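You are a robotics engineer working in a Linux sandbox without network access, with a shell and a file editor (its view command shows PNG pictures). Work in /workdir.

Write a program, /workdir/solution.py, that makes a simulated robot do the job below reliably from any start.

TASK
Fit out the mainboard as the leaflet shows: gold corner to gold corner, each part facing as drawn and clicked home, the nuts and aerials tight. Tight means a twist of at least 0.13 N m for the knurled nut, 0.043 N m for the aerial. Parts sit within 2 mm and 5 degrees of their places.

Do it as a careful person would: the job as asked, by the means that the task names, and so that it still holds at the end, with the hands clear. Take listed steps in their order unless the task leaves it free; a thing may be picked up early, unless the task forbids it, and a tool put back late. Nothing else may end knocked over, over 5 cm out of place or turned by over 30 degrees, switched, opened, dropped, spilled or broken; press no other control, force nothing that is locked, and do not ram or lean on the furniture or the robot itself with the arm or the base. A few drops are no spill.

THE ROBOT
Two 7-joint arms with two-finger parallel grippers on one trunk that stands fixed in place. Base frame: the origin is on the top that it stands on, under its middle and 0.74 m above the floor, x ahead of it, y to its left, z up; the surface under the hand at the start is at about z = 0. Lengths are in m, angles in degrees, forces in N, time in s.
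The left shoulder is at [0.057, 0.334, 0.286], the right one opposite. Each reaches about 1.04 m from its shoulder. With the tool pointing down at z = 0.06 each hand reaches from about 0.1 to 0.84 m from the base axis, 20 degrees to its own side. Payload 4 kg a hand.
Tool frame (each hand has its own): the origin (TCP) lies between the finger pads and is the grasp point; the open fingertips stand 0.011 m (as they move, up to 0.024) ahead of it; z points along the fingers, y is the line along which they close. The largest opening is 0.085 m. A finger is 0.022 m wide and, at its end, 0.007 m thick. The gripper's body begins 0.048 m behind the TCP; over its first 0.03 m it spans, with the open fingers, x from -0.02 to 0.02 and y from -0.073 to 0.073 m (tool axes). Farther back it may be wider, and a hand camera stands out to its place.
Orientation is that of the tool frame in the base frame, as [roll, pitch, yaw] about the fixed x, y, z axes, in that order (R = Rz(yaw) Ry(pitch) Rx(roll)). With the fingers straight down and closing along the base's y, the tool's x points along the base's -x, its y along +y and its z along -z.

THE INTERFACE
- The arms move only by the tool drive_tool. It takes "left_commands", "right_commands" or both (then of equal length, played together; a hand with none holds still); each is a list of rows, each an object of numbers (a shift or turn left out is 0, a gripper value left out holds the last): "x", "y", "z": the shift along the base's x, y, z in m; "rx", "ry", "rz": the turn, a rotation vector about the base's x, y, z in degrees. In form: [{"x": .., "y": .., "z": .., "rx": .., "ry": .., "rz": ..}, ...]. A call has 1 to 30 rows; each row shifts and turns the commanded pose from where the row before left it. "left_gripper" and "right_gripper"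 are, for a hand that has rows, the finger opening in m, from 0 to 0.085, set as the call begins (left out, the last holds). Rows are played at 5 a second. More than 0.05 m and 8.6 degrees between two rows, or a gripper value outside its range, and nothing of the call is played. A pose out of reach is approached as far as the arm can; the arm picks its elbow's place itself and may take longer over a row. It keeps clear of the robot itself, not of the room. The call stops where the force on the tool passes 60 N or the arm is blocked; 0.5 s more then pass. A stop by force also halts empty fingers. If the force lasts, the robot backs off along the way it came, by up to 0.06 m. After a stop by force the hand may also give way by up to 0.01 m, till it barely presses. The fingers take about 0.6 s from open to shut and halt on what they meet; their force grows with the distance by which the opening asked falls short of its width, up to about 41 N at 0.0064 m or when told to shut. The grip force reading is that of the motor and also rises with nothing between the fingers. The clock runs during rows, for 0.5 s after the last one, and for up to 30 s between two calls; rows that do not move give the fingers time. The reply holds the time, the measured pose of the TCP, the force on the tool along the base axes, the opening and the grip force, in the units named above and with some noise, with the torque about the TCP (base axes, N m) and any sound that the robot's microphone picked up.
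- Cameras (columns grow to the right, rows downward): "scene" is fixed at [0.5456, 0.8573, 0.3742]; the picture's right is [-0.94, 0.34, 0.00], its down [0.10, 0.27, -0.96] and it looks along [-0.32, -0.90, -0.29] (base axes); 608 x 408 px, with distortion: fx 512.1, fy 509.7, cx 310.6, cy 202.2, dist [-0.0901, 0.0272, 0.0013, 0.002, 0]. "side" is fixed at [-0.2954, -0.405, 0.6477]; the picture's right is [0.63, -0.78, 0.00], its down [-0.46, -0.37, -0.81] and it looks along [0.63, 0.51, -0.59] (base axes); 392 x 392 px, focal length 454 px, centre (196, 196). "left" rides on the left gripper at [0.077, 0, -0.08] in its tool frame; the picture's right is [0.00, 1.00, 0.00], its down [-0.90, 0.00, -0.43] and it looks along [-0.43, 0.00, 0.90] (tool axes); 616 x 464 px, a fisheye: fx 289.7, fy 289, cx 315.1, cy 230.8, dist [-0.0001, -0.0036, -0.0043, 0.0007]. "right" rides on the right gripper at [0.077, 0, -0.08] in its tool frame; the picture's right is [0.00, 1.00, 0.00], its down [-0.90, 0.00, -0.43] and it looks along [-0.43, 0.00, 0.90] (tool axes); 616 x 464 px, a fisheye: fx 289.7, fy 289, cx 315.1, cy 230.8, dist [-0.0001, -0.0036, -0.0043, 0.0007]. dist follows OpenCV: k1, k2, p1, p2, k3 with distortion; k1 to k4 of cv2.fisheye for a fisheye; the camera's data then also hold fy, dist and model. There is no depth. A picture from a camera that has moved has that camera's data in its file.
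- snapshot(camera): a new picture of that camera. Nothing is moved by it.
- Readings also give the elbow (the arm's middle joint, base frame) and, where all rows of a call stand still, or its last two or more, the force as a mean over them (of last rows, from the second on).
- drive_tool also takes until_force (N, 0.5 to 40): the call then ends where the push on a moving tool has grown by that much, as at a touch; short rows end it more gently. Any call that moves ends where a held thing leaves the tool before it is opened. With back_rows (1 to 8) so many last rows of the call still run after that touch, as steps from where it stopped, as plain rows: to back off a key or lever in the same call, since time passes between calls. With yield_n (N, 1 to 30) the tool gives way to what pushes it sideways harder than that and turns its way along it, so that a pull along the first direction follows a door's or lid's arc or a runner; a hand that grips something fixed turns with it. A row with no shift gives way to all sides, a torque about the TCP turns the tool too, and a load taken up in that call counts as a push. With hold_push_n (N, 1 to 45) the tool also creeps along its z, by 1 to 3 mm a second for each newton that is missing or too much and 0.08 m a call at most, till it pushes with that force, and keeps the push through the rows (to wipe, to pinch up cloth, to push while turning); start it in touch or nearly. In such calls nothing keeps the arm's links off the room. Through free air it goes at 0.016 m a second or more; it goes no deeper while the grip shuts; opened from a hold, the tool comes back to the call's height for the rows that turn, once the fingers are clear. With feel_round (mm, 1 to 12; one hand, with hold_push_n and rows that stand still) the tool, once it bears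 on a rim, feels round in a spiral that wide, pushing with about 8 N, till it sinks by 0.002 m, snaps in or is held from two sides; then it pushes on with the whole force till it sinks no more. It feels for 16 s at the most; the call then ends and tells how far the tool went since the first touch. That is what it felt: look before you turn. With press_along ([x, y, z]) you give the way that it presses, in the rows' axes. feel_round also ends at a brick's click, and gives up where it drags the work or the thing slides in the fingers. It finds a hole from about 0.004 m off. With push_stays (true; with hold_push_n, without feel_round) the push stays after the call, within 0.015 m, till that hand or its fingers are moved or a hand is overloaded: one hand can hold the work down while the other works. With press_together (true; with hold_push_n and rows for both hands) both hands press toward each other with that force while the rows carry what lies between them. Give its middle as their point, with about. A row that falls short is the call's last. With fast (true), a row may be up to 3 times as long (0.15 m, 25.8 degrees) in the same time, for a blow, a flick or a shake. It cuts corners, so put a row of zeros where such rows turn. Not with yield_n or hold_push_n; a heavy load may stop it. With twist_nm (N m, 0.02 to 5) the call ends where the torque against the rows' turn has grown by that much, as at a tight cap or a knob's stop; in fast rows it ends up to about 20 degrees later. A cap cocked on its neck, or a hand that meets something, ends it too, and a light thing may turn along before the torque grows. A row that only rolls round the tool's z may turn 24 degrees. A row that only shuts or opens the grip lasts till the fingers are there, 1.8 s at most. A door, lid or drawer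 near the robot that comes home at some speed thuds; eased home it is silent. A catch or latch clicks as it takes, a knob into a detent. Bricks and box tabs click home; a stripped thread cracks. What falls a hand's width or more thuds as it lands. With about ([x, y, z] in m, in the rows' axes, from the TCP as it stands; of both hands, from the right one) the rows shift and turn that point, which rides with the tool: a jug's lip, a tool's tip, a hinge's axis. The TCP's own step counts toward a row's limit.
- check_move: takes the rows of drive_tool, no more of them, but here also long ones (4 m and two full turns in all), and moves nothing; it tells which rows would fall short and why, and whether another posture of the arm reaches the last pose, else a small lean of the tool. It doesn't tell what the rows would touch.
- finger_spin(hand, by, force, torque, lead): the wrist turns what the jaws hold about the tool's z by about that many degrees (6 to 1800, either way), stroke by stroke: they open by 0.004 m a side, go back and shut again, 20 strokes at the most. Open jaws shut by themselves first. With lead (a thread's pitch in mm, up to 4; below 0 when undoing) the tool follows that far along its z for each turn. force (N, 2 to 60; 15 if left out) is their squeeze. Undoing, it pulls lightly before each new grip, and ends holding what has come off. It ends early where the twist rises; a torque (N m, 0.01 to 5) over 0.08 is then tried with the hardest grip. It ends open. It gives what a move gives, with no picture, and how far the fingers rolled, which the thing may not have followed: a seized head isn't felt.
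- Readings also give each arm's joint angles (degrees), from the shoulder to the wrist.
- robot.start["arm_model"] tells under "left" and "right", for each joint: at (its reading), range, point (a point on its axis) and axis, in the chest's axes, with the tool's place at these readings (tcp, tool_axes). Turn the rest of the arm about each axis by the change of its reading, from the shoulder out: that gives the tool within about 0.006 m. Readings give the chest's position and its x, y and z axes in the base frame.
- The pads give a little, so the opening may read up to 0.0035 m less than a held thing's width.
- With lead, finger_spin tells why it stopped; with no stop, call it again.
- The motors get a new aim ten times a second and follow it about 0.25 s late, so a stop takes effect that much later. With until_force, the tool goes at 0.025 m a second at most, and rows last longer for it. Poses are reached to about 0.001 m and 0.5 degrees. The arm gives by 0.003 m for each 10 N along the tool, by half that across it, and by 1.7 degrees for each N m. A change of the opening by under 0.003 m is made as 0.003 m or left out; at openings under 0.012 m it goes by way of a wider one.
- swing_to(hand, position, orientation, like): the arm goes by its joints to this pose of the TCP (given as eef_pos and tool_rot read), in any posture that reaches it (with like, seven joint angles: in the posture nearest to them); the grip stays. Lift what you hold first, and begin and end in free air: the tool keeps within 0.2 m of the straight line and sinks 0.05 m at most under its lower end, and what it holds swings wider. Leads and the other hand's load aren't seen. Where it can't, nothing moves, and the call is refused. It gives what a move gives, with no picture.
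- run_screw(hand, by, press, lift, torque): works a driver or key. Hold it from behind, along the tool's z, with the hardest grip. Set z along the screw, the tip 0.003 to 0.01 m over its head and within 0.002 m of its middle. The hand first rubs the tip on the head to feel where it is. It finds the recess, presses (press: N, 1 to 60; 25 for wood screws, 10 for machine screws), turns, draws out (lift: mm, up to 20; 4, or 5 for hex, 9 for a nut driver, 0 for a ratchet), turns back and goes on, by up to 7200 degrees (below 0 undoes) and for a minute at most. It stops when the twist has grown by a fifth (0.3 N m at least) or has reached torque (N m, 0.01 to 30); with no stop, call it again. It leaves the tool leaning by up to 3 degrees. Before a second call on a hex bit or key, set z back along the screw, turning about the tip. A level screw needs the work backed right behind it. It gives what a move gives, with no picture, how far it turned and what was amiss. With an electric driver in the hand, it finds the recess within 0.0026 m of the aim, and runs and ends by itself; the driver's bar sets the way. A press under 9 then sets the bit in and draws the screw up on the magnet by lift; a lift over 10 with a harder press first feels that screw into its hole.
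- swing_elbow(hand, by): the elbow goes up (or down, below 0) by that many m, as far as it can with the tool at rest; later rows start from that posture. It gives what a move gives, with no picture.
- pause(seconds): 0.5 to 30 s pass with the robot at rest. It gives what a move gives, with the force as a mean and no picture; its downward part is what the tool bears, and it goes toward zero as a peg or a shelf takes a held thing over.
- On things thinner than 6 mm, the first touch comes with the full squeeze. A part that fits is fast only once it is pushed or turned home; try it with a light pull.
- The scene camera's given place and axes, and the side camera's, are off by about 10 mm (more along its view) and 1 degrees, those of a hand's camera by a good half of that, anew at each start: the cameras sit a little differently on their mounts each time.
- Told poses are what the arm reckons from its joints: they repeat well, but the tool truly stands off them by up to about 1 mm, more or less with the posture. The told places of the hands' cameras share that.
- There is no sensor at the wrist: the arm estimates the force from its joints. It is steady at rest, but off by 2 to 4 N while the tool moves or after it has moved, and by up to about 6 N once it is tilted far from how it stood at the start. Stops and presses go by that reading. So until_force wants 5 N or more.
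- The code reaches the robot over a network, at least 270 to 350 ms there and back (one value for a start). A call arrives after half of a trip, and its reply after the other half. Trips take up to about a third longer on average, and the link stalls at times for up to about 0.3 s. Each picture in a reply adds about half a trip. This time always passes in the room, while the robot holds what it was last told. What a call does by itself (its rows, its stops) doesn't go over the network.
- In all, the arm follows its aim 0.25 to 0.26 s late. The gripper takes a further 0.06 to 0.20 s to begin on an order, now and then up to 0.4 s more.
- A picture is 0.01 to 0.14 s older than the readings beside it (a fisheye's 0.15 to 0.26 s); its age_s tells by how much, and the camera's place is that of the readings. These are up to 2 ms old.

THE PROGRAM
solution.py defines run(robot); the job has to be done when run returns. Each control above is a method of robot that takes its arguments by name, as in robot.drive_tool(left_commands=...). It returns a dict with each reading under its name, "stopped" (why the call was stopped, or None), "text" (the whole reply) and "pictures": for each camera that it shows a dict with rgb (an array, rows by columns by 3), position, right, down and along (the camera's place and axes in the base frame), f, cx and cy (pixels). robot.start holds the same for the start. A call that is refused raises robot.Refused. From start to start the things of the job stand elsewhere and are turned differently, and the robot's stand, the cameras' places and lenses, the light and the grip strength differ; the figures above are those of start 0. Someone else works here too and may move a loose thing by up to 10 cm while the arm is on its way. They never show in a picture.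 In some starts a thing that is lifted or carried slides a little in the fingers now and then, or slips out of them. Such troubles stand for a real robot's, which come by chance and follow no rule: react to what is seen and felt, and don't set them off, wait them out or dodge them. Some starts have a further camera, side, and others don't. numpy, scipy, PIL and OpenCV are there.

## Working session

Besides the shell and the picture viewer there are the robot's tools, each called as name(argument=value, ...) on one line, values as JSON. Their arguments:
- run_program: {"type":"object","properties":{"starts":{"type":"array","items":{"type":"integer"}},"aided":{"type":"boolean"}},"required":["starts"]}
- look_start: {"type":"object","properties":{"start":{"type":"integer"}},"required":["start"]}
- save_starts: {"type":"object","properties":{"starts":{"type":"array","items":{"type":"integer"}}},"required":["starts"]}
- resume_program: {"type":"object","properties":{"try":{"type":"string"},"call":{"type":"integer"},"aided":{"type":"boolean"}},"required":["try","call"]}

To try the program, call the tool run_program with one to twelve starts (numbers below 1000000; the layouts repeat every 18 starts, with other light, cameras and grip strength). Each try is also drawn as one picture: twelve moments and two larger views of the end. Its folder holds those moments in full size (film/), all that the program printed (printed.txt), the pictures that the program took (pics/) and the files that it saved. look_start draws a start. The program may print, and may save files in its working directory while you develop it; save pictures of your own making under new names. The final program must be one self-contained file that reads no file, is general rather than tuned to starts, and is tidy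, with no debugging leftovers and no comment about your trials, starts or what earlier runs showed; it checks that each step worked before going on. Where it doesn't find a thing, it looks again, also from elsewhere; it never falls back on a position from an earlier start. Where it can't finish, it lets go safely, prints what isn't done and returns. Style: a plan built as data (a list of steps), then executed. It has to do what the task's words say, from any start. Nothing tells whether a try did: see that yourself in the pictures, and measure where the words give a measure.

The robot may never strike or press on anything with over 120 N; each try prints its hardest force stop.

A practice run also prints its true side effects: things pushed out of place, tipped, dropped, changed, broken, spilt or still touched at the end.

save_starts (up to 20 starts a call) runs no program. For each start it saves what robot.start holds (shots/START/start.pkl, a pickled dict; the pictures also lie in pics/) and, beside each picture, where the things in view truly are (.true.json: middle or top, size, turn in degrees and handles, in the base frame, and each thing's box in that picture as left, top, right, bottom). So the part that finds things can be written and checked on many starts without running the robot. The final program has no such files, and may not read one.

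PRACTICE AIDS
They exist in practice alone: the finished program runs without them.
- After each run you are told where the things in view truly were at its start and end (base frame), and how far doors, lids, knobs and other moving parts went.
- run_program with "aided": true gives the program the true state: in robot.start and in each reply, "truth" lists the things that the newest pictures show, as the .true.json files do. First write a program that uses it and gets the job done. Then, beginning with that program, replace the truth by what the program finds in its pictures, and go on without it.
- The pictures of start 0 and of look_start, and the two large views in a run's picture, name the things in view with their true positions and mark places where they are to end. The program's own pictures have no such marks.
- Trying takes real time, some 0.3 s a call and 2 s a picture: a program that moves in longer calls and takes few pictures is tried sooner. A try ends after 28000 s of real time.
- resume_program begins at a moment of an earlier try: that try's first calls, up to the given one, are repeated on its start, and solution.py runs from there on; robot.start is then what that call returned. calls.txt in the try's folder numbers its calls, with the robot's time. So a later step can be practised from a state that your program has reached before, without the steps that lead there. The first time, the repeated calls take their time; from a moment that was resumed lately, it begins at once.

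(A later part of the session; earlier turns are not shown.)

```bash
cd /workdir && cat src/50_see.py src/55_find.py
```

```text
# ---------------------------------------------------------------- pictures

NOMINAL_MOUNT = pose_of([0.077, 0.0, -0.0795], Rotation.from_euler("xyz", [-25.5, 0, 90], degrees=True).as_matrix())
TONE_SCALE = np.float32(4096)


def likeness(tints, colours):
    """How well pixels (lightness and chroma) match colours, from 0 to 1."""
    matches = []
    for band in range(2):
        a0, b0, a1, b1, width, dark, light, weight = np.moveaxis(COLOUR_TABLE[colours, band], -1, 0)
        a, b, da, db = tints[..., 1] - a0, tints[..., 2] - b0, a1 - a0, b1 - b0
        along = np.clip((a * da + b * db) / (da * da + db * db), 0, 1)
        shade = np.maximum(np.maximum(dark - tints[..., 0], tints[..., 0] - light), 0) / 0.2
        matches.append(weight * np.exp(-0.5 * (((a - along * da) ** 2 + (b - along * db) ** 2) / width ** 2 + shade ** 2)))
    return np.maximum(*matches)


def without_glare(tints):
    """Give the colours back the depth that the lamp's sheen takes from the wood around them."""
    small = cv2.resize(tints, None, fx=0.25, fy=0.25, interpolation=cv2.INTER_AREA)
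    pallor = small[..., 1:] @ NEUTRAL / (NEUTRAL @ NEUTRAL)
    wooden = np.linalg.norm(small[..., 1:] - pallor[..., None] * NEUTRAL, axis=2) < 0.04
    wooden &= (pallor < 0.62) & (small[..., 0] > -0.3)
    wooden = cv2.erode(wooden.astype(np.float32), np.ones((3, 3)))
    sheen = cv2.GaussianBlur(wooden * pallor, (0, 0), 6) / (cv2.GaussianBlur(wooden, (0, 0), 6) + 0.03)
    sheen = cv2.resize(np.clip(sheen, 0, 0.5), tints.shape[1::-1])
    return np.dstack([tints[..., 0], NEUTRAL + (tints[..., 1:] - NEUTRAL) / (1 - sheen[..., None])])


def log_channels(rgb, blur, floor):
    logs = np.log(cv2.GaussianBlur(rgb.astype(np.float32), (0, 0), blur) + floor)
    return np.dstack([logs.mean(2), logs[..., 0] - logs[..., 1], logs[..., 1] - logs[..., 2]])


class Eye:
    """A hand's camera: its lens, how it sits on the gripper, and how it shows the table's wood."""

    def __init__(self, picture):
        self.focal = np.float32([picture["f"], picture["fy"]])
        self.centre = np.float32([picture["cx"], picture["cy"]])
        self.bend = [float(k) for k in picture["dist"]]
        self.mount = NOMINAL_MOUNT
        self.casts = []

    def stretch(self, angle):
        square = angle * angle
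        return 1 + square * (self.bend[0] + square * (self.bend[1] + square * (self.bend[2] + square * self.bend[3])))

    def pixels(self, points):
        radius = np.hypot(points[..., 0], points[..., 1]) + 1e-9
        angle = np.minimum(np.arctan2(radius, points[..., 2]), 1.5)
        return points[..., :2] * (angle * self.stretch(angle) / radius)[..., None] * self.focal + self.centre

    def rays(self, pixels):
        flat = (pixels - self.centre) / self.focal
        radius = angle = np.linalg.norm(flat, axis=-1) + 1e-9
        for _ in range(4):
            angle = radius / self.stretch(angle)
        return np.concatenate([flat * (np.sin(angle) / radius)[..., None], np.cos(angle)[..., None]], -1)

    def wood_in(self, channels):
        """The wood's lightness in this picture and its chroma in this camera."""
        samples = channels[20:380:4, 70:550:4].reshape(-1, 3)
        samples = samples[samples[:, 0] > np.percentile(samples[:, 0], 30)]
        chroma = np.array([0.17, 0.31])
        for width in (0.08, 0.06, 0.04, 0.03, 0.03, 0.03):
            weights = np.exp(-0.5 * ((samples[:, 1:] - chroma) ** 2).sum(1) / width ** 2) + 1e-9
            chroma = weights @ samples[:, 1:] / weights.sum()
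        self.casts.append([*chroma, weights.mean()])
        casts = np.array(self.casts)
        return np.r_[weights @ samples[:, 0] / weights.sum(), np.average(casts[:, :2], 0, casts[:, 2] ** 2)]


class View:
    """One picture, with the pose and opening of the hand that took it."""

    def __init__(self, eye, picture, tcp, opening):
        axes = Rotation.from_matrix(np.array([picture["right"], picture["down"], picture["along"]]).T).as_matrix()
        self.eye = eye
        self.tool = pose_of(tcp, axes @ NOMINAL_MOUNT[:3, :3].T)
        self.fingers = gripper(self.tool, opening, with_camera=False)
        self.tones = np.int16(TONE_SCALE * log_channels(picture["rgb"], 0.7, 22))
        channels = log_channels(picture["rgb"], 0.8, 5)
        self.tints = np.float16(without_glare(channels - eye.wood_in(channels).astype(np.float32)))
        rows, columns = self.tints.shape[:2]
        grid = np.dstack(np.meshgrid(np.arange(columns), np.arange(rows)))
        self.lit = np.linalg.norm(grid - eye.centre, axis=2) < 1.02 * eye.focal[0]
        self.lit[:5] = self.lit[-5:] = self.lit[:, :5] = self.lit[:, -5:] = False
        coarse = grid[4::8, 4::8]
        hidden = self.fingers.shape.hides(eye.mount[:3, 3], apply(eye.mount, eye.rays(coarse.reshape(-1, 2))))
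        hidden = cv2.dilate(hidden.reshape(coarse.shape[:2]).astype(np.uint8), np.ones((3, 3), np.uint8))
        self.clear = self.lit & (cv2.resize(hidden, (columns, rows), interpolation=cv2.INTER_NEAREST) == 0)

    def maps(self, colours):
        """For each of the colours how well each pixel matches it (up to 255), somewhat blurred."""
        tints = np.moveaxis(np.moveaxis(self.tints, 2, 0).astype(np.float32, "C"), 0, 2)
        return np.uint8([255 * cv2.GaussianBlur(likeness(tints, colour), (0, 0), 0.8) for colour in colours])

    @property
    def camera(self):
        return self.tool @ self.eye.mount

    def pixels(self, points):
        return self.eye.pixels(apply(inv(self.camera), points))

    def index(self, pixels):
        rows, columns = self.lit.shape
        return (np.clip(pixels[..., 1] + 0.5, 0, rows - 1).astype(int),
                np.clip(pixels[..., 0] + 0.5, 0, columns - 1).astype(int))

    def shows(self, points, bodies):
        """Which points are in the picture with neither the fingers nor one of the bodies before them."""
        eye = self.camera[:3, 3]
        seen = self.lit[self.index(self.pixels(points))]
        sight = unit(eye - points)
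        ends = points + 0.6 * MM * sight
        for body in (self.fingers, *bodies):
            near = seen & (np.linalg.norm(np.cross(sight, middle_of(body) - eye), axis=1) < body.shape.radius)
            if near.any():
                back = inv(body.pose)
                seen[near] = ~body.shape.hides(apply(back, eye), apply(back, ends[near]))
        return seen

    def covered_by(self, bodies):
        """The pixels that the bodies take up."""
        mask = np.zeros(self.lit.shape, np.uint8)
        for shape, pose in bodies:
            for block in shape.blocks:
                between = (block[:, None] + block[None]).reshape(-1, 3) / 2 if len(block) <= 8 else block
                cv2.fillConvexPoly(mask, cv2.convexHull(np.int32(np.rint(self.pixels(apply(pose, between))))), 1)
        return mask > 0


# ---------------------------------------------------------------- fitting a shape to pictures

Fit = namedtuple("Fit", "pose score outline colour spread")


def edge_candidates(view, body, others, reach):
    """For each edge sample in sight: where it is, how it moves in the picture, and the picture's edges nearby."""
    edges, turned = body.shape.edges, body.pose[:3, :3].T
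    points = apply(body.pose, edges.points)
    sight = unit(view.camera[:3, 3] - points)
    first, second = edges.first @ turned, edges.second @ turned
    facing = np.c_[(first * sight).sum(1), (second * sight).sum(1)]
    contour = facing.min(1) <= 0
    rows = np.flatnonzero((facing.max(1) > 0) & (contour | ((first * second).sum(1) < 0.5)))
    rows = rows[view.shows(points[rows], [body, *others])]
    if not len(rows):
        return None
    points, contour = points[rows], contour[rows]
    pixels = view.pixels(points)
    motion = np.stack([view.pixels(points + step) - pixels for step in np.eye(3) * 1e-5], 2) / 1e-5
    along = np.einsum("nij,nj->ni", motion, edges.tangents[rows] @ turned)
    weights = np.linalg.norm(along, axis=1) / np.linalg.norm(motion, axis=(1, 2)) * np.where(contour, 1.4, 0.6)
    along = unit(along)
    across = along[:, ::-1] * [1, -1]
    across *= np.sign(np.einsum("ni,nij,nj->n", across, motion, (first + second)[rows]) + 1e-9)[:, None]
    steps = np.arange(-reach - 2, reach + 2.1, 0.5)
    line = (pixels[:, None] + across[:, None] * steps[:, None]).astype(np.float32)
    profiles = [cv2.remap(view.tones, line + np.float32(k * along[:, None]), None, cv2.INTER_LINEAR) / TONE_SCALE
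                for k in (-1.5, 0, 1.5)]
    slope = np.linalg.norm(gaussian_filter1d(sum(profiles) / 3, 1.2, axis=1, order=1) * 2, axis=2)
    askew = np.linalg.norm(profiles[2] - profiles[0], axis=2)[:, 4:-4] / 3
    before, here, after = slope[:, 3:-5], slope[:, 4:-4], slope[:, 5:-3]
    offsets = steps[4:-4] + np.clip(0.25 * (before - after) / np.minimum(before + after - 2 * here, -1e-9), -0.3, 0.3)
    match = likeness(view.tints[view.index(line)], edges.colours[rows][:, None])
    backing = 0.3 + 0.7 * match[:, :-8] * np.where(contour[:, None], 1 - 0.4 * match[:, 8:], 1)
    strength = ((here >= before) & (here > after)) * here ** 2 / (here ** 2 + 0.035 ** 2 + 4 * askew ** 2) * backing
    return points, np.einsum("ni,nij->nj", across, motion), offsets, strength, weights


def gather_edges(views, body, others, reach):
    found = [edge_candidates(view, body, others, reach) for view in views]
    found = [group for group in found if group]
    return [np.concatenate(column) for column in zip(*found)] if found else None


def colour_agreement(views, body, others):
    """How much of the skin in sight shows its colour; small marks count for more than their area."""
    skin, hits, areas = body.shape.skin, np.zeros(len(COLOURS)), np.zeros(len(COLOURS))
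    points, normals = apply(body.pose, skin.points), skin.normals @ body.pose[:3, :3].T
    for view in views:
        facing = (normals * unit(view.camera[:3, 3] - points)).sum(1)
        rows = np.flatnonzero(facing > 0.15)
        rows = rows[::1 + len(rows) // 900]
        rows = rows[view.shows(points[rows], [body, *others])]
        match = likeness(view.tints[view.index(view.pixels(points[rows]))], skin.colours[rows])
        hits += np.bincount(skin.colours[rows], facing[rows] * match, len(COLOURS))
        areas += np.bincount(skin.colours[rows], facing[rows], len(COLOURS))
    if not areas.any():
        return 0.0
    return np.exp(np.average(np.log(0.1 + 0.9 * hits / (areas + 1e-9)), weights=np.sqrt(areas)))


def refine(body, views, slack, others=(), reaches=(5, 3), frame=None):
    """Move a body till its edges lie on the pictures' edges.

    slack is how far it may well be off: three shifts (mm) and three turns (degrees) in the axes of frame,
    by default the base's axes at the body's middle."""
    frame = shift(*middle_of(body)) if frame is None else frame
    prior = np.diag(1 / np.r_[np.multiply(slack[:3], MM), np.radians(slack[3:])] ** 2)
    twist, pose = np.zeros(6), body.pose
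    for reach in reaches:
        found = gather_edges(views, Body(body.shape, pose), others, reach)
        if found is None:
            return Fit(body.pose, 0.0, 0.0, 0.0, np.array(slack, float))
        points, gradients, offsets, strength, weights = found
        gradients = gradients @ frame[:3, :3]
        jacobian = np.c_[gradients, np.cross(apply(inv(frame), points) - twist[:3], gradients)]
        step = np.zeros(6)
        for width in np.geomspace(0.7 * reach, 0.7, 7):
            misses = offsets - (jacobian @ step)[:, None]
            votes = strength * np.exp(-0.5 * (misses / width) ** 2)
            votes *= (weights / (votes.sum(1) + 0.25))[:, None]
            information = (jacobian.T * votes.sum(1)) @ jacobian / 2 + prior
            step += np.linalg.solve(information, jacobian.T @ (votes * misses).sum(1) / 2 - prior @ (twist + step))
        twist += step
        pose = frame @ twist_pose(twist) @ inv(frame) @ body.pose
    support = (strength * np.exp(-0.5 * (offsets - (jacobian @ step)[:, None]) ** 2 / 0.9 ** 2)).max(1)
    outline = weights @ support / (weights.sum() + 2)
    colour = colour_agreement(views, Body(body.shape, pose), others)
    spread = np.sqrt(np.diag(np.linalg.inv(information))) / np.repeat([MM, np.radians(1)], 3)
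    return Fit(pose, np.sqrt(outline * colour), outline, colour, spread)


# ---------------------------------------------------------------- searching for a shape

CHANCE = np.random.default_rng(0)
SETTLED = (0, 0, 0.6, 1, 1, 0)
Sighting = namedtuple("Sighting", "rank fit rest")


class Scan:
    """A view made ready for a search: known bodies are left out, and the floors count as bare table."""

    def __init__(self, view, shapes, known=(), floors=()):
        self.eye, self.camera, self.pixels, self.index = view.eye, view.camera, view.pixels, view.index
        self.clear = view.clear & ~view.covered_by(known)
        colours = sorted({WOOD, *(solid.colour for shape in shapes for solid in shape.solids)})
        self.maps, self.layer = view.maps(colours), np.searchsorted(colours, range(len(COLOURS)))
        self.maps[self.layer[WOOD], view.covered_by(floors)] = 255

    def match(self, colours, rows, columns):
        return self.maps[self.layer[colours], rows, columns] / np.float32(255)


def view_weights(views, points, count):
    """For each point, weights for the few views that show it largest."""
    weights = np.array([view.clear[view.index(view.pixels(points))]
                        / np.linalg.norm(points - view.camera[:3, 3], axis=1) ** 2 for view in views])
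    return np.where(weights >= np.sort(weights, 0)[-min(count, len(views))], weights, 0)


def best_views(views, point, count):
    return [view for view, weight in zip(views, view_weights(views, point[None], count)[:, 0]) if weight > 0]


def glance_at(scan, shape, poses, samples):
    local = (inv(scan.camera) @ poses).astype(np.float32)
    rotations, offsets = local[:, None, :3, :3], local[:, None, None, :3, 3]
    nearest = (np.float32(-(offsets @ rotations)[:, 0, 0] - shape.middle) @ np.float32(DIRECTIONS.T)).argmax(1)
    points, colours = (table[nearest, :, :samples] for table in shape.sketches)
    rows, columns = scan.index(scan.eye.pixels(points @ rotations.transpose(0, 1, 3, 2) + offsets))
    seen, matches = scan.clear[rows, columns], scan.match(colours, rows, columns)
    matches[:, 1] = (1 - matches[:, 1]) * (0.3 + 0.7 * scan.match(WOOD, rows[:, 1], columns[:, 1]))
    return ((seen * matches).sum(2) / (0.85 * seen.sum(2) + 0.15 * samples)).prod(1)


def glance(shape, poses, scans, count=4, samples=64):
    """A quick score for many poses at once: the skin shows its colours, and at the outline the wood begins."""
    weights = view_weights(scans, poses[:, :3, :3] @ shape.middle + poses[:, :3, 3], count)
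    scores = np.zeros(len(poses))
    for scan, weight in zip(scans, weights):
        if weight.any():
            scores[weight > 0] += weight[weight > 0] * glance_at(scan, shape, poses[weight > 0], samples)
    return scores / (weights.sum(0) + 1)


def proposals(shape, rest, scans, centre, radius):
    """Likely poses for a shape that stands in a rest within a radius of a place."""
    step, middle = 1.3 * shape.halo, apply(rest, shape.middle)
    lever = np.linalg.norm(apply(rest, shape.corners)[:, :2] - middle[:2], axis=1).max()
    spots = np.mgrid[-radius:radius:step, -radius:radius:step].reshape(2, -1).T
    spots = spots[np.linalg.norm(spots, axis=1) < radius] + centre[:2]
    spots = np.c_[spots, np.full(len(spots), middle[2])]
    weights, colours = view_weights(scans, spots, 4), np.setdiff1d(shape.skin.colours, SHINY)[:, None]
    matches = (weight * scan.match(colours, *scan.index(scan.pixels(spots))).max(0) for scan, weight in zip(scans, weights))
    spots = spots[sum(matches) > 0.35 * (weights.sum(0) + 1)]
    found = [np.zeros((0, 4, 4))]
    for yaw in np.linspace(0, 360, int(4.5 * lever / step), endpoint=False) if len(spots) else ():
        poses = np.tile(turn("z", yaw) @ shift(*-middle) @ rest, (len(spots), 1, 1))
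        poses[:, :3, 3] += spots
        found.append(poses[np.argsort(-glance(shape, poses, scans, 2, 16))[:60]])
    return np.concatenate(found)


def distinct(shape, poses, scans, count):
    """The best poses with their quick scores, each well away from the better ones."""
    middles, scores, chosen = poses[:, :3, :3] @ shape.middle + poses[:, :3, 3], glance(shape, poses, scans), []
    while len(chosen) < count and scores.max(initial=0) > 0:
        best = scores.argmax()
        chosen.append((scores[best], poses[best]))
        scores[np.linalg.norm(middles - middles[best], axis=1) < min(0.025, shape.radius)] = 0
    return chosen


def polish(body, scans, slack):
    """Climb to the best quick score by ever smaller random steps; slack as for refine."""
    shape, pose = body
    for scale in (1.0, 0.7, 0.45, 0.3, 0.2):
        steps = CHANCE.normal(size=(120, 6)) * np.r_[np.multiply(slack[:3], MM), np.radians(slack[3:])] * scale
        steps[0] = 0
        moves, middle = np.tile(np.eye(4), (len(steps), 1, 1)), apply(pose, shape.middle)
        moves[:, :3, :3], moves[:, :3, 3] = Rotation.from_rotvec(steps[:, 3:]).as_matrix(), middle + steps[:, :3]
        poses = moves @ shift(*-middle) @ pose
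        pose = poses[glance(shape, poses, scans).argmax()]
    return pose


def look_alikes(body):
    """The poses in which a body's bounding box fills the same room, the same side up."""
    shape, pose = body
    up = np.abs(pose[2, :3]).argmax()
    first, second = np.delete(shape.size, up)
    return [pose @ shift(*shape.middle) @ turn("xyz"[up], angle) @ shift(*-shape.middle)
            for angle in range(0, 360, 90 if abs(first - second) < 0.3 * max(first, second) else 180)]


def search(rests, views, centre, radius, others=(), floors=()):
    """Sightings of a thing near a place, best first; it may lie on the floors, and the others may hide it."""
    scans, sightings = [Scan(view, [rest.shape for rest in rests], others, floors) for view in views], []
    guesses = [(score, pose, rest) for rest in rests
               for score, pose in distinct(rest.shape, proposals(rest.shape, rest.pose, scans, centre, radius), scans, 8)]
    for _, pose, rest in sorted(guesses, key=lambda guess: -guess[0])[:16]:
        shape, (rise, tilt) = rest.shape, rest.play
        slack = np.array([shape.halo / MM, shape.halo / MM, rise, tilt, tilt, np.degrees(shape.halo / shape.radius)])
        chosen = best_views(views, apply(pose, shape.middle), 4)
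        starts = [polish(Body(shape, alike), scans, slack) for alike in look_alikes(Body(shape, pose))]
        fit = max((refine(Body(shape, start), chosen, slack + SETTLED, [*others, *floors]) for start in starts),
                  key=lambda fit: fit.score)
        sightings.append(Sighting(np.sqrt(fit.score * glance(shape, fit.pose[None], scans)[0]), fit, rest))
    return sorted(sightings, key=lambda sighting: -sighting.rank)


def calibrate(eye, views, board):
    """Find how a camera sits on its hand from views of the board; gives the board's fit in them."""
    marks = BOARD.edges.points[::40]
    for slack, reaches in (((12, 12, 12, 2, 2, 2), (9, 6, 4, 3)), ((2, 2, 2, 0.5, 0.5, 0.5), (3, 2))):
        sightings = []
        for view in views:
            seen = view.clear[view.index(view.pixels(apply(board, marks)))]
            if seen.mean() > 0.7:
                start = polish(Body(BOARD, board), [Scan(view, [BOARD])], (8, 8, 5, 0, 0, 2)) if slack[0] > 5 else board
                fit = refine(Body(BOARD, start), [view], slack, reaches=reaches)
                sightings.append((fit.score, view, marks[seen], view.pixels(apply(fit.pose, marks[seen]))))
        sightings = [sighting for sighting in sightings if sighting[0] > 0.75 * max(each[0] for each in sightings)]
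        if len(sightings) < 3:
            raise Trouble("too few good views of the board")
        flat = shift(*board[:2, 3]) @ turn("z", yaw_of(board))

        def misses(x):
            mount, pose = NOMINAL_MOUNT @ twist_pose(x[:6]), flat @ twist_pose(x[6:])
            errors = [(eye.pixels(apply(inv(view.tool @ mount) @ pose, points)) - pixels).ravel()
                      for _, view, points, pixels in sightings]
            return np.concatenate([*errors, x[:6] / 0.005, x[8:11] / [0.0002, 0.0005, 0.0005]])

        solution = least_squares(misses, np.zeros(12), loss="soft_l1", x_scale=0.01).x
        eye.mount, board = NOMINAL_MOUNT @ twist_pose(solution[:6]), flat @ twist_pose(solution[6:])
    return refine(Body(BOARD, board), [sighting[1] for sighting in sightings], (1, 1, 1, 0.3, 0.3, 0.3), reaches=(2,))
```

```bash
cd /workdir && cat src/60_rig.py src/70_bench.py
```

```text
# ---------------------------------------------------------------- moving the arms

SAFE_HEIGHT, SWING_HEIGHT = 0.21, 0.33
STILL = {"x": 0.0}
PARKED = {"left": shift(0.30, 0.56, 0.36) @ turn("z", 220) @ DOWN, "right": shift(0.30, -0.56, 0.36) @ turn("z", 140) @ DOWN}


def line(start, end, winding=0, step=0.045, angle=8.0):
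    """Poses that lead from start to end; winding adds whole turns (degrees) about the upright."""
    quaternion = Rotation.from_matrix(end[:3, :3] @ start[:3, :3].T).as_quat()
    spin = (np.degrees(2 * np.arctan2(quaternion[2], quaternion[3])) + 180) % 360 - 180 + winding
    lean = pose_twist(inv(start) @ turn("z", -spin) @ end) * [0, 0, 0, 1, 1, 1]
    way = end[:3, 3] - start[:3, 3]
    count = int(np.ceil(max(np.linalg.norm(way) / step, (abs(spin) + np.degrees(np.linalg.norm(lean))) / angle, 0.01)))
    return [pose_of(start[:3, 3] + part * way, (turn("z", part * spin) @ start @ twist_pose(part * lean))[:3, :3])
            for part in np.arange(1, count + 1) / count]


def rows_through(poses):
    steps = [np.r_[b[:3, 3] - a[:3, 3], np.degrees(pose_twist(b @ inv(a))[3:])] for a, b in zip(poses, poses[1:])]
    return [dict(zip(("x", "y", "z", "rx", "ry", "rz"), step.tolist())) for step in steps]


def at_least(pose, height):
    return raised(pose, max(0.0, height - pose[2, 3]))


def over_the_top(start, end, height, winding, **pace):
    up, over = at_least(start, height), at_least(end, height)
    return line(start, up, **pace) + line(up, over, winding, **pace) + line(over, end, **pace)


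class Rig:
    """The robot: its latest readings, its moves and the cameras on its hands."""

    def __init__(self, robot):
        self.robot = robot
        self.reading = robot.start
        self.chains = {hand: Chain(robot.start, hand) for hand in HANDS}
        self.eyes = {hand: Eye(robot.start["pictures"][hand]) for hand in HANDS}
        self.busy = None

    def pose(self, hand):
        return tool_pose(self.reading, hand)

    def width(self, hand):
        return self.reading[hand + "_gripper_width"]

    def joints(self, hand):
        return np.radians(self.reading[hand + "_joint angles"])

    def call(self, control, **arguments):
        try:
            self.reading = getattr(self.robot, control)(**arguments)
        except self.robot.Refused as refusal:
            raise Trouble(f"{control} was refused: {refusal}") from refusal
        return self.reading

    def drive(self, hand, rows, **options):
        for first in range(0, len(rows), 30):
            if self.call("drive_tool", **{hand + "_commands": rows[first:first + 30]}, **options)["stopped"]:
                break
        return self.reading

    def grip(self, hand, opening):
        return self.drive(hand, [STILL], **{hand + "_gripper": float(np.clip(opening, 0, 0.085))})

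    def move(self, hand, target, step=0.03, **options):
        start = self.pose(hand)
        return self.drive(hand, rows_through([start, *line(start, target, step=step)]) + [STILL], **options)

    def settle(self, hand, target):
        """Take out what the joints' friction leaves of a move."""
        for _ in range(4):
            distance, angle = apart(self.pose(hand), target)
            if distance < 0.4 * MM and angle < 0.4:
                break
            self.move(hand, target)

    def route(self, hand, start, joints, end, height):
        """Which way round to turn on the way to a pose, and the posture that this ends in."""
        chain, options = self.chains[hand], []
        for winding in (0, 360, -360):
            poses = over_the_top(start, end, height, winding, step=0.2, angle=35)
            if len(poses) < 18:
                posture = chain.follow(joints, poses)
                options.append((min(chain.strain(posture[None])[0], 50) + 0.02 * len(poses), winding, posture))
        return min(options, key=lambda option: option[0])[1:]

    def can_visit(self, hand, stations, height=SAFE_HEIGHT):
        """Whether the arm can go to these poses one after the other without meeting the robot or a stop."""
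        poses, joints = [self.pose(hand)], self.joints(hand)
        for station in stations:
            winding, joints = self.route(hand, poses[-1], joints, station, height)
            poses += over_the_top(poses[-1], station, height, winding, step=0.6, angle=80)
        try:
            return "fall short" not in self.robot.check_move(**{hand + "_commands": rows_through(poses)})["text"]
        except self.robot.Refused:
            return False

    def swing_over(self, hand, target):
        """Take the hand over a pose by the arm's joints, into the posture that suits that pose best."""
        posture = self.chains[hand].postures(target)[0][0]
        height = SWING_HEIGHT if np.abs(posture - self.joints(hand))[:6].max() > 0.7 else SAFE_HEIGHT
        if self.pose(hand)[2, 3] < height - 0.01:
            self.move(hand, at_least(self.pose(hand), height), step=0.045)
        over = at_least(target, height)
        self.call("swing_to", hand=hand, position=over[:3, 3].tolist(), like=np.degrees(posture).tolist(),
                  orientation=Rotation.from_matrix(over[:3, :3]).as_euler("xyz", degrees=True).tolist())

    def get_ready(self, hand, stations):
        """Swing over the first of the poses, and tell whether the arm can visit them all from there."""
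        try:
            self.swing_over(hand, stations[0])
        except Trouble:
            return False
        return self.can_visit(hand, stations)

    def travel(self, hand, target, height=SAFE_HEIGHT):
        """Up, across and down to a pose in free air."""
        start = self.pose(hand)
        winding, _ = self.route(hand, start, self.joints(hand), target, height)
        if self.drive(hand, rows_through([start, *over_the_top(start, target, height, winding)]))["stopped"]:
            raise Trouble(f"the {hand} arm was stopped on its way: {self.reading['stopped']}")
        distance, angle = apart(self.pose(hand), target)
        if distance > 5 * MM or angle > 3:
            raise Trouble(f"the {hand} arm fell short by {distance / MM:.0f} mm and {angle:.0f} degrees")

    def park(self, hand):
        if apart(self.pose(hand), PARKED[hand])[0] > 0.01:
            self.swing_over(hand, PARKED[hand])

    def clear_way(self, hand):
        """Take the other arm out of this one's way."""
        self.park(OTHER[hand])
        self.busy = hand

    def look(self, hand):
        self.call("pause", seconds=0.5)
        picture = self.robot.snapshot(camera=hand)["pictures"][hand]
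        return View(self.eyes[hand], picture, self.pose(hand)[:3, 3], self.width(hand))


# ---------------------------------------------------------------- what is known of the work place

TRUNK = Body(Shape([rod((0, 0), 55, (0, 75), "black"), box((-115, 80), span(0, 60), (75, 100), "black"),
                    rod((-15, 0), 32, (100, 260), "black")], 8), np.eye(4))
TABLE_MIDDLE, TABLE_RADIUS = np.array([0.3, 0.05]), 0.55
OUTLOOKS = ((0.43, 0.36, 180), (0.26, 0.25, 155), (0.45, 0.08, 120), (0.24, 0.50, 190))
CELL, CORNER, CELLS = 0.008, np.array([-0.2, -0.8]), (130, 200)
SPOTS = np.indices(CELLS).reshape(2, -1).T * CELL + CORNER
ROOM = 8 * MM
WORTH_A_LOOK, PLAUSIBLE, CONVINCING = 0.27, 0.36, 0.48
STILL_THERE = 0.33


@dataclass(eq=False)
class Part:
    """One part of the job: lying about (pose), fitted (seat, in the board's frame), in a hand, or lost near a point."""
    kind: Kind
    pose: np.ndarray = None
    seat: np.ndarray = None
    holder: Body = None
    lost_near: np.ndarray = None

    @property
    def body(self):
        return Body(self.kind.shape, self.pose)

    def lose(self, point):
        self.pose, self.seat, self.lost_near = None, None, point


def cell_of(points):
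    return tuple(np.clip(np.rint((points[:, :2] - CORNER) / CELL).astype(int), 0, np.subtract(CELLS, 1)).T)


def footprint(bodies):
    """The cells of the table that the bodies stand over, with a margin."""
    cells = np.zeros(CELLS, np.uint8)
    for shape, pose in bodies:
        cells[cell_of(apply(pose, shape.cloud))] = 1
    return cv2.dilate(cells, np.ones((5, 5), np.uint8)) > 0


def clearance(hand, body):
    """How near a body comes to a gripper, if nearer than ROOM; below zero where they overlap."""
    points = apply(inv(hand.pose) @ body.pose, body.shape.cloud)
    near = (np.abs(points - hand.shape.middle) < hand.shape.size / 2 + ROOM).all(1)
    return hand.shape.depths(points[near]).min(initial=ROOM) if near.any() else ROOM


def tightness(gap):
    return np.inf if gap < -2 * MM else 1.5 * (1 - min(gap, ROOM) / ROOM) ** 2 + 3 * max(0.0, 1 - gap / MM)


class Bench:
    """The board, the parts and whatever else stands on the table, as the hands' cameras have shown them."""

    def __init__(self, rig, parts):
        self.rig, self.parts = rig, parts
        self.board = None
        self.overview, self.recent = [], []
        self.heights = np.zeros(CELLS)

    def bodies(self, but=None):
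        """The board, then the robot's trunk, the holders and the parts."""
        parts = [part for part in self.parts if part is not but]
        return [Body(BOARD, self.board), TRUNK, *(part.holder for part in parts if part.holder),
                *(Body(part.kind.shape, self.board @ part.seat) for part in parts if part.seat is not None),
                *(part.body for part in parts if part.pose is not None)]

    def around(self, part):
        """All bodies but the part's own."""
        return self.bodies(but=part) + [part.holder] * bool(part.holder)

    def chart(self):
        """Map how high unknown things may reach: up to where some picture shows the bare wood behind."""
        levels = np.array([0.003, 0.012, 0.025, 0.04, 0.06, 0.09, 0.13, 0.18, 0.27])
        free = np.zeros((len(levels), len(SPOTS)), bool)
        for view in self.overview:
            bare = cv2.erode((view.clear & (view.maps([WOOD])[0] > 90)).astype(np.uint8), np.ones((3, 3), np.uint8)) > 0
            free |= [bare[view.index(view.pixels(np.c_[SPOTS, np.full(len(SPOTS), level)]))] for level in levels]
        free[-1] = True
        self.heights = np.where(footprint(self.bodies()), 0, (levels - levels[0])[free.argmax(0)].reshape(CELLS))

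    def crowding(self, hand, bodies):
        """A cost for a gripper's nearness to the table, to the bodies and to what the map leaves in doubt."""
        points = apply(hand.pose, hand.shape.cloud[::7])
        cost = 12 * np.clip((self.heights[cell_of(points)] - points[:, 2]) / 0.01 + 0.3, 0, 1).mean()
        cost += tightness(2 * apply(hand.pose, hand.shape.corners)[:, 2].min())
        for body in bodies:
            if np.linalg.norm((middle_of(body) - hand.pose[:3, 3])[:2]) < body.shape.radius + 0.16 and cost < np.inf:
                cost += tightness(clearance(hand, body))
        return cost

    def free_spots(self, radius):
        """Places with this much bare table around them, and how much room there is."""
        taken = footprint(self.bodies()) | (self.heights > 0.01)
        room = cv2.distanceTransform((~taken).astype(np.uint8), cv2.DIST_L2, 5).ravel() * CELL
        coarse = (np.indices(CELLS).reshape(2, -1) % 4 == 0).all(0)
        return SPOTS[coarse & (room > radius)], room[coarse & (room > radius)]

    # ---- taking views

    def look_from(self, hand, poses):
        views = []
        for pose in poses:
            if self.rig.get_ready(hand, [pose]):
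                self.rig.travel(hand, pose)
                views.append(self.rig.look(hand))
        return views

    def look_round(self, hand, height):
        """Views of this hand's half of the table."""
        side = self.rig.chains[hand].side
        self.rig.clear_way(hand)
        self.rig.grip(hand, 0.085)
        return self.look_from(hand, [shift(x, side * y, height) @ turn("z", side * yaw) @ DOWN for x, y, yaw in OUTLOOKS])

    def circle_board(self, hand):
        """Views of the board from all sides, with the hand at different slants."""
        chain, middle, poses = self.rig.chains[hand], apply(self.board, BOARD.middle), []
        heading = np.degrees(np.arctan2(*(chain.points[1] - middle)[1::-1]))
        for yaw, pitch, roll in ((-80, 0, 0), (-25, -20, 0), (25, 0, 20), (80, 0, 0)):
            slant = turn("z", heading + yaw) @ DOWN @ turn("y", pitch) @ turn("x", roll * chain.side)
            poses.append(shift(*middle - apply(slant @ NOMINAL_MOUNT, 0.27 * unit([0, -0.2, 1]))) @ slant)
        return self.look_from(hand, poses)

    def look_at(self, point, count, rise=0.095):
        """Views of a point from different sides, with the hand that high over it or, where it must be, higher."""
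        poses = np.array([shift(*point[:2], point[2] + rise + more) @ turn("z", yaw) @ DOWN @ shift(x=aside)
                          for yaw in range(0, 360, 30) for more in (0, 0.04, 0.09) for aside in (0.015, 0.06)])
        bodies = self.bodies()
        costs = np.array([4 * self.crowding(gripper(raised(pose, -0.015), 0.085), bodies) for pose in poses])
        costs += 15 * np.linalg.norm(poses[:, :3, 3] - point, axis=1)
        costs, views = np.array([costs + self.rig.chains[hand].postures(poses)[1] for hand in HANDS]), []
        for _ in range(count + 8):
            idle = [[0.4 * (hand != self.rig.busy)] for hand in HANDS]
            side, best = np.unravel_index((costs + idle).argmin(), costs.shape)
            if len(views) == count or costs[side, best] == np.inf:
                break
            costs[side, best] = np.inf
            self.rig.clear_way(HANDS[side])
            if self.rig.width(HANDS[side]) < 0.08:
                self.rig.grip(HANDS[side], 0.085)
            for view in self.look_from(HANDS[side], [poses[best]]):
                views.append(view)
                costs += 3 * np.clip(0.3 + poses[:, :3, 0] @ view.tool[:3, 0], 0, None)
        if not views:
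            raise Trouble("no hand can look there")
        return views

    # ---- the board

    def find_board(self, views, centre, radius):
        sightings = search([lying(BOARD, UPRIGHT, play=(5, 1))], views, centre, radius)
        if not sightings:
            raise Trouble("the board is not in sight")
        self.board = sightings[0].fit.pose

    def survey(self, height):
        """Look the table over with both hands, find the board and calibrate the cameras on it."""
        overview = []
        for hand in HANDS:
            views = self.look_round(hand, height)
            self.find_board(views, TABLE_MIDDLE, 0.45)
            views += self.circle_board(hand)
            fit = calibrate(self.rig.eyes[hand], views, self.board)
            if fit.score < 0.4:
                raise Trouble("the board is not in sight")
            self.board = fit.pose
            overview += views
        self.overview, self.recent = overview, []
        self.chart()

    def follow_board(self, views, held=()):
        """Correct the board's pose by new views; False if it is no longer there."""
        fit = refine(Body(BOARD, self.board), views, (2, 2, 1, 0.15, 0.15, 0.6), [*self.bodies()[1:], *held], (6, 4, 2))
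        trace("board", f"v{views[0].number} s{fit.score:.2f}", pose_twist(inv(self.board) @ fit.pose) * np.repeat([1000, 57.3], 3))
        if fit.score > STILL_THERE:
            self.board = fit.pose
        return fit.score > STILL_THERE

    def check_board(self):
        views = self.look_at(apply(self.board, BOARD.middle), 2, 0.2)
        if not self.follow_board(views):
            self.find_board(views, self.board[:3, 3], 0.15)
            self.follow_board(views)

    # ---- the parts

    def pick_out(self, part, rests, views, centre, radius, on_board=False):
        """Search views for a part, look at the likeliest sightings from close by, and take the best if it is good."""
        board, *others = self.bodies(but=part)
        scene = ([Body(FITTINGS, self.board), *others], [board]) if on_board else ([board, *others], [])
        guesses, looks = search(rests, views, centre, radius, *scene), []
        points = [apply(guess.fit.pose, part.kind.shape.middle) for guess in guesses]
        odds = [guess.rank - 0.5 * max(0.0, np.linalg.norm(point - self.board[:3, 3]) - 0.33) for guess, point in zip(guesses, points)]
        for k in np.argsort(odds)[::-1]:
            best = max((sighting.rank for sighting, _ in looks), default=0)
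            if best > CONVINCING or len(looks) == 4 or guesses[k].rank < max(WORTH_A_LOOK, 0.8 * best):
                break
            if all(np.linalg.norm(apply(sighting.fit.pose, part.kind.shape.middle) - points[k]) > 0.02 for sighting, _ in looks):
                close = self.look_at(points[k], 2)
                sightings = search(rests, close, points[k], 0.025, *scene)
                trace("find", part.kind, guesses[k], sightings, close)
                looks += [(sighting, close) for sighting in sightings[:1]]
        looks = [look for look in looks if look[0].rank > PLAUSIBLE]
        if looks:
            self.adopt(part, *max(looks, key=lambda look: look[0].rank))
        return bool(looks)

    def adopt(self, part, sighting, views):
        shape, pose = part.kind.shape, sighting.fit.pose
        if sighting.rest.holder:
            part.holder = Body(sighting.rest.holder, part.kind.levelled(pose))
        settled, tilted = (refine(Body(shape, pose), views, slack, self.around(part), reaches=(4, 3, 2))
                           for slack in ((1, 1, 0.5, 0.5, 0.5, 1), (2, 2, 3, 6, 6, 3)))
        is_tilted = tilted.score > 1.03 * settled.score and apart(tilted.pose, settled.pose)[1] > 6
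        part.pose, part.lost_near = part.kind.levelled((tilted if is_tilted else settled).pose), None
        self.heights[footprint([part.body, *[part.holder] * bool(part.holder)])] = 0
        self.recent = views + self.recent[:6]

    def find(self, part):
        """Find a part in the overview, first next to the kind that it is stored beside."""
        kind = part.kind
        beside = [other.holder for other in self.parts if other.kind.name == kind.beside and other.holder]
        places = [(middle_of(holder), 0.16) for holder in beside[:1]] + [(TABLE_MIDDLE, TABLE_RADIUS)]
        return any(self.pick_out(part, kind.rests, self.overview + self.recent, *place) for place in places)

    def find_again(self, part, seat):
        """Find a lost part, however it lies now: in new views of where it was lost, then of the whole table."""
        kind, point = part.kind, part.lost_near
        anyhow = kind.tumbled(0, (2, 3)) + [rest for floor in (0.008, 0.019, 0.032) for rest in kind.tumbled(floor, (6, 14))]
        if point is not None:
            views = self.look_at(np.r_[point[:2], 0.02], 3, 0.19)
            for stand in [self.board @ seat] + ([part.holder.pose] if part.holder else []):
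                upright = lying(kind.shape, UPRIGHT, stand[2, 3] + 3 * MM, (5, 9))
                if np.linalg.norm((stand[:3, 3] - point)[:2]) < 0.1 and self.pick_out(part, [upright], views, stand[:3, 3], 0.03, True):
                    return True
            if self.pick_out(part, anyhow, views, point, 0.2, True):
                return True
        self.overview = [view for hand in HANDS for view in self.look_round(hand, CHANCE.uniform(0.21, 0.3))]
        self.recent = []
        return self.find(part) or self.pick_out(part, kind.tumbled(0, (2, 3)), self.overview, TABLE_MIDDLE, TABLE_RADIUS)

    def follow_part(self, part, view):
        """Correct a lying part's pose by one more view; False if it is no longer there."""
        fit = refine(part.body, [view], (2, 2, 0.6, 0.4, 0.4, 2), self.around(part), reaches=(6, 4, 2))
        trace("fit", "hover", part.kind, fit, view)
        if fit.score > STILL_THERE:
            part.pose = part.kind.levelled(fit.pose)
        return fit.score > STILL_THERE

    def shows_seated(self, part, views):
        """Whether the views show a part on its seat."""
        body = Body(part.kind.shape, self.board @ part.seat)
        fit = refine(body, views, (0.7, 0.7, 3, 2, 2, 1), self.around(part), (5, 3))
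        trace("fit", f"home {pose_twist(inv(body.pose) @ fit.pose) * np.repeat([1000, 57.3], 3)}", part.kind, fit, views[0])
        distance, angle = apart(body.pose, fit.pose)
        return fit.score > STILL_THERE and distance < 2.5 * MM and angle < 5
```

```bash
cd /workdir && cat src/80_plan.py; cat tools/dev.py tools/mk.sh
```

```text
# ---------------------------------------------------------------- choosing hands and grips

Pick = namedtuple("Pick", "cost part way aim then")
Meeting = namedtuple("Meeting", "cost way spin")
MEETING_PLACE = np.array([0.38, 0.0, 0.25])
HANDOVER_COST, DETOUR_COST = 5.0, 12.0
TO_TAKE, TO_LET_GO = (16 * MM, 10 * MM, 6 * MM), (10 * MM, 6 * MM)


class Way(namedtuple("Way", "cost hand place grip opening")):
    """A hand with a grip on a part at a place, and how wide it can open there."""

    @property
    def pose(self):
        return self.place @ self.grip.pose


def by_cost(options):
    return sorted((option for option in options if option.cost < np.inf), key=lambda option: option.cost)


def site_grips(part):
    """Grips from above on a part as it lies, as deep as what it lies on allows; each with the part's pose."""
    floor = apply(part.pose, part.kind.shape.corners)[:, 2].min()
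    for site, place in itertools.product(part.kind.sites, part.kind.alike(part.pose)):
        closing, down = np.eye(3)[site.axis], -place[2, :3]
        if abs(closing @ down) > 0.4:
            continue
        height = (apply(place, site.point * MM)[2] - floor) / MM
        down = unit(down - closing * (closing @ down))
        for lean, sign in itertools.product(np.radians([0, -15, 15, -30, 30, -45, 45, -60, 60]), (1, -1)):
            approach = np.cos(lean) * down + np.sin(lean) * np.cross(closing, down)
            depth = min(9.0, (height - 2.2 - 11 * abs(np.sin(lean))) / np.cos(lean))
            if depth > -3.5 and approach[2] > -0.6:
                cost = 3 * abs(lean) + max(0.0, -depth / 3)
                yield place, grip_at(site.point + depth * approach, sign * closing, approach, site.width, cost)


def meeting_places(giver, taker, side):
    """Poses of a part at the meeting place that turn two tool axes (in its frame) each toward its own arm."""
    across = -side * unit(giver - taker)
    other = unit(np.cross(across, np.eye(3)[np.abs(across).argmin()]))
    frame = pose_of(np.zeros(3), np.array([np.cross(across, other), across, other]))
    return np.array([shift(*MEETING_PLACE) @ turn("z", yaw) @ turn("y", roll) @ frame
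                     for yaw in (0, -25, 25) for roll in range(0, 360, 20)])


class Planner:
    """Rates the ways to take, pass and fit a part by the arms' ease and the room that the grippers have."""

    def __init__(self, bench):
        self.bench, self.chains = bench, bench.rig.chains
        self.failed = []

    def shun(self, way):
        """Make a way that has failed less welcome from now on."""
        self.failed.append(way.pose)

    def failures_at(self, pose):
        return sum(distance < 6 * MM and angle < 10 for distance, angle in (apart(pose, other) for other in self.failed))

    def ways(self, hand, options, bodies, spares):
        """The options (a part's pose and a grip) that a hand can carry out from above, best first."""
        options = [(place, grip) for place, grip in options if (place @ grip.pose)[2, 2] < -0.45]
        if not options:
            return []
        ways, strains = [], self.chains[hand].postures([place @ grip.pose for place, grip in options])[1]
        for (place, grip), strain in zip(options, strains):
            strain += self.failures_at(place @ grip.pose)
            for opening in {min(grip.width + spare, 0.085) for spare in spares if strain < np.inf}:
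                crowding = self.bench.crowding(gripper(place @ grip.pose, opening), bodies)
                ways.append(Way(grip.cost + strain + crowding + 50 * (spares[0] + grip.width - opening), hand, place, grip, opening))
        best = {}
        for way in by_cost(ways):
            best.setdefault((way.grip, way.place.tobytes()), way)
        return list(best.values())

    def seatings(self, hand, part, seat, grips):
        places = part.kind.alike(self.bench.board @ seat)
        return self.ways(hand, itertools.product(places, grips), self.bench.around(part), TO_LET_GO)

    def fitting_grips(self, hand, part, seat):
        """The grips with which a hand can fit a part, each with its best seating."""
        return {way.grip: way for way in reversed(self.seatings(hand, part, seat, part.kind.grips))}

    def set_downs(self, hand, part, grip):
        """The ways to put a held part back in its holder or else on the bare table, where both hands get at it."""
        shape, bodies = part.kind.shape, self.bench.around(part)
        ways = self.ways(hand, [(place, grip) for place in part.kind.alike(part.holder.pose)], bodies, TO_LET_GO) if part.holder else []
        spots, room = self.bench.free_spots(shape.radius + 0.02)
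        if ways or not len(spots):
            return ways
        overhead = [shift(*spot, 0.04) @ turn("z", 180) @ DOWN for spot in spots]
        costs = sum(np.minimum(chain.postures(overhead)[1], 6) for chain in self.chains.values()) - 40 * np.minimum(room, 0.09)
        rest = min((pose for rest in part.kind.tumbled(0, (0, 0)) for pose in part.kind.alike(rest.pose)),
                   key=lambda pose: (pose @ grip.pose)[2, 2] + 10 * apply(pose, shape.middle)[2])
        rest = shift(*-apply(rest, shape.middle)[:2]) @ rest
        places = [shift(*spot) @ turn("z", yaw) @ rest for spot in spots[np.argsort(costs)[:3]] for yaw in range(0, 360, 45)]
        return self.ways(hand, [(place, grip) for place in places], bodies, TO_LET_GO)

    def meetings(self, hand, kind, grip, fitting):
        """The ways in which the other hand can take a part that this one holds, with one of the fitting grips."""
        options = []
        for (taking, seating), spin in itertools.product(fitting.items(), kind.turns):
            giver = gripper(turn("z", -spin) @ grip.pose, grip.width + TO_LET_GO[0])
            if giver.pose[:3, 2] @ taking.pose[:3, 2] < 0.4:
                taker = gripper(taking.pose, min(taking.width + 12 * MM, 0.085))
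                lenses = np.linalg.norm(((giver.pose - taker.pose) @ NOMINAL_MOUNT)[:3, 3])
                options.append(Meeting(seating.cost + tightness(clearance(taker, giver)) - 2 * lenses, taking, spin))
        meetings = []
        for cost, taking, spin in by_cost(options)[:4]:
            giving = turn("z", -spin) @ grip.pose
            places = meeting_places(giving[:3, 2], taking.pose[:3, 2], self.chains[hand].side)
            strains = sum(self.chains[arm].postures(places @ pose)[1] + 3 * np.clip((places @ pose)[:, 2, 2] + 0.4, 0, None)
                          for arm, pose in ((hand, giving), (OTHER[hand], taking.pose)))
            opening = min(taking.width + 12 * MM, 0.085)
            meetings += [Meeting(cost + strain, Way(cost, OTHER[hand], place, taking, opening), spin)
                         for place, strain in zip(places, strains)]
        return by_cost(meetings)

    def picks(self, part, seat):
        """The ways to pick a part up: to fit it with that grip, to pass it on, or first to move it to a better place."""
        fitting = {hand: self.fitting_grips(hand, part, seat) for hand in HANDS}
        bodies, places = self.bench.bodies(), part.kind.alike(part.pose)
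        takes = by_cost(way for hand in HANDS for way in self.ways(hand, itertools.product(places, part.kind.grips), bodies, TO_TAKE))
        picks = by_cost(Pick(way.cost + fitting[way.hand][way.grip].cost, part, way, "fit", fitting[way.hand][way.grip])
                        for way in takes if way.grip in fitting[way.hand])
        if picks and picks[0].cost < 2 * HANDOVER_COST:
            return picks
        aside = by_cost(way for hand in HANDS for way in self.ways(hand, site_grips(part), bodies, TO_TAKE))
        for way in aside[:10]:
            for meeting in self.meetings(way.hand, part.kind, way.grip, fitting[OTHER[way.hand]])[:1]:
                picks.append(Pick(way.cost + meeting.cost + HANDOVER_COST, part, way, "pass", None))
        if not part.holder and min((pick.cost for pick in picks), default=np.inf) > DETOUR_COST:
            for way in by_cost(takes + aside)[:3]:
                for down in self.set_downs(way.hand, part, way.grip)[:1]:
                    picks.append(Pick(way.cost + down.cost + DETOUR_COST, part, way, "move", down))
        return by_cost(picks)


# ================= development harness
import pickle as _pk, time as _time
np.set_printoptions(precision=2, suppress=True, linewidth=190)
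_LOG = open('log.txt', 'a')
_N = [0]
def log(*a):
    print(*a, file=_LOG, flush=True)
_look = Rig.look
def _dev_look(self, hand):
    self.call("pause", seconds=0.5)
    reply = self.robot.snapshot(camera=hand); picture = reply["pictures"][hand]
    view = View(self.eyes[hand], picture, self.pose(hand)[:3, 3], self.width(hand))
    view.number = _N[0]; _N[0] += 1; view.truth = reply.get("truth")
    _pk.dump(dict(pic=picture, hand=hand, truth=reply.get('truth'), mount=self.eyes[hand].mount, rd={k: v for k, v in self.reading.items() if k not in ('pictures', 'truth')}), open(f'v{view.number:03d}.pkl', 'wb'))
    log(f'  look {view.number} {hand}')
    return view
Rig.look = _dev_look
_call = Rig.call
def _dev_call(self, control, **a):
    r = _call(self, control, **a)
    hand = a.get('hand') or next((h for h in HANDS if h + '_commands' in a), None)
    if hand:
        t = [l[:170] for l in r["text"].split("\n") if not l.startswith(("left_", "right_", "chest", "clock", "truth")) and "joints allow" not in l]
        opts = {k: v for k, v in a.items() if 'commands' not in k and k not in ('hand', 'position', 'orientation', 'like')}
        log(f"    {r['clock']:.0f} {control[:5]} {hand[0]} n{len(a.get(hand + '_commands', ()))} {opts or ''} p{(np.array(r[hand + '_eef_pos']) * 1000).round(1)} q{np.round(r[hand + '_joint angles']).astype(int)} Fz{r[hand + '_contact_force'][2]} w{r[hand + '_gripper_width'] * 1000:.1f}", '|'.join(t).replace("the force on the tool changed by as much as was asked; the commanded pose now lies on the row's line, as far along as the tool got", "UF"))
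    return r
Rig.call = _dev_call
_KN={'processor':'processor','heat sink':'heat sink','knurled nut':'knurled nut','small fan':'fan','memory module':'memory module','power module':'power module','graphics card':'graphics card','boot stick':'boot stick','solid-state drive':'drive','aerial':'aerial'}
def _err(kind, pose, view):
    m = apply(pose, kind.shape.middle)
    ts = [t for t in getattr(view, 'truth', None) or () if _KN.get(t['name']) == kind.name]
    if not ts: return f'at {(m*1000).round(1)}'
    t = min(ts, key=lambda t: np.linalg.norm(m - t['centre']))
    return f"at {(m*1000).round(0)} err {((m - t['centre'])*1000).round(1)} yaw {(yaw_of(pose) - t['yaw'] + 180) % 360 - 180:.0f} tilt {np.degrees(np.arccos(np.clip(pose[2,2],-1,1))):.0f}/{t['tilt']}"
def trace(what, *a):
    if what == 'find':
        kind, guess, sightings, views = a
        s = sightings[0] if sightings else None
        log(f"FIND {kind.name} v{[v.number for v in views]} guess {guess.rank:.2f}" if guess else f"FIND {kind.name} v{[v.number for v in views]}", f"close {s.rank:.2f} o{s.fit.outline:.2f} c{s.fit.colour:.2f} {_err(kind, s.fit.pose, views[-1])}" if s else 'none')
    elif what == 'fit':
        tag, kind, fit, view = a
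        log(f"FIT {tag} {kind.name} v{view.number} s{fit.score:.2f} o{fit.outline:.2f} c{fit.colour:.2f} {_err(kind, fit.pose, view)}")
    else:
        log(what.upper(), *a)
#!/bin/bash
cd /workdir; cat src/*.py tools/dev.py "$@" > solution.py; python3 -c "import ast;ast.parse(open('solution.py').read())" && wc -l solution.py; python3 -m pyflakes solution.py 2>/dev/null | head
```

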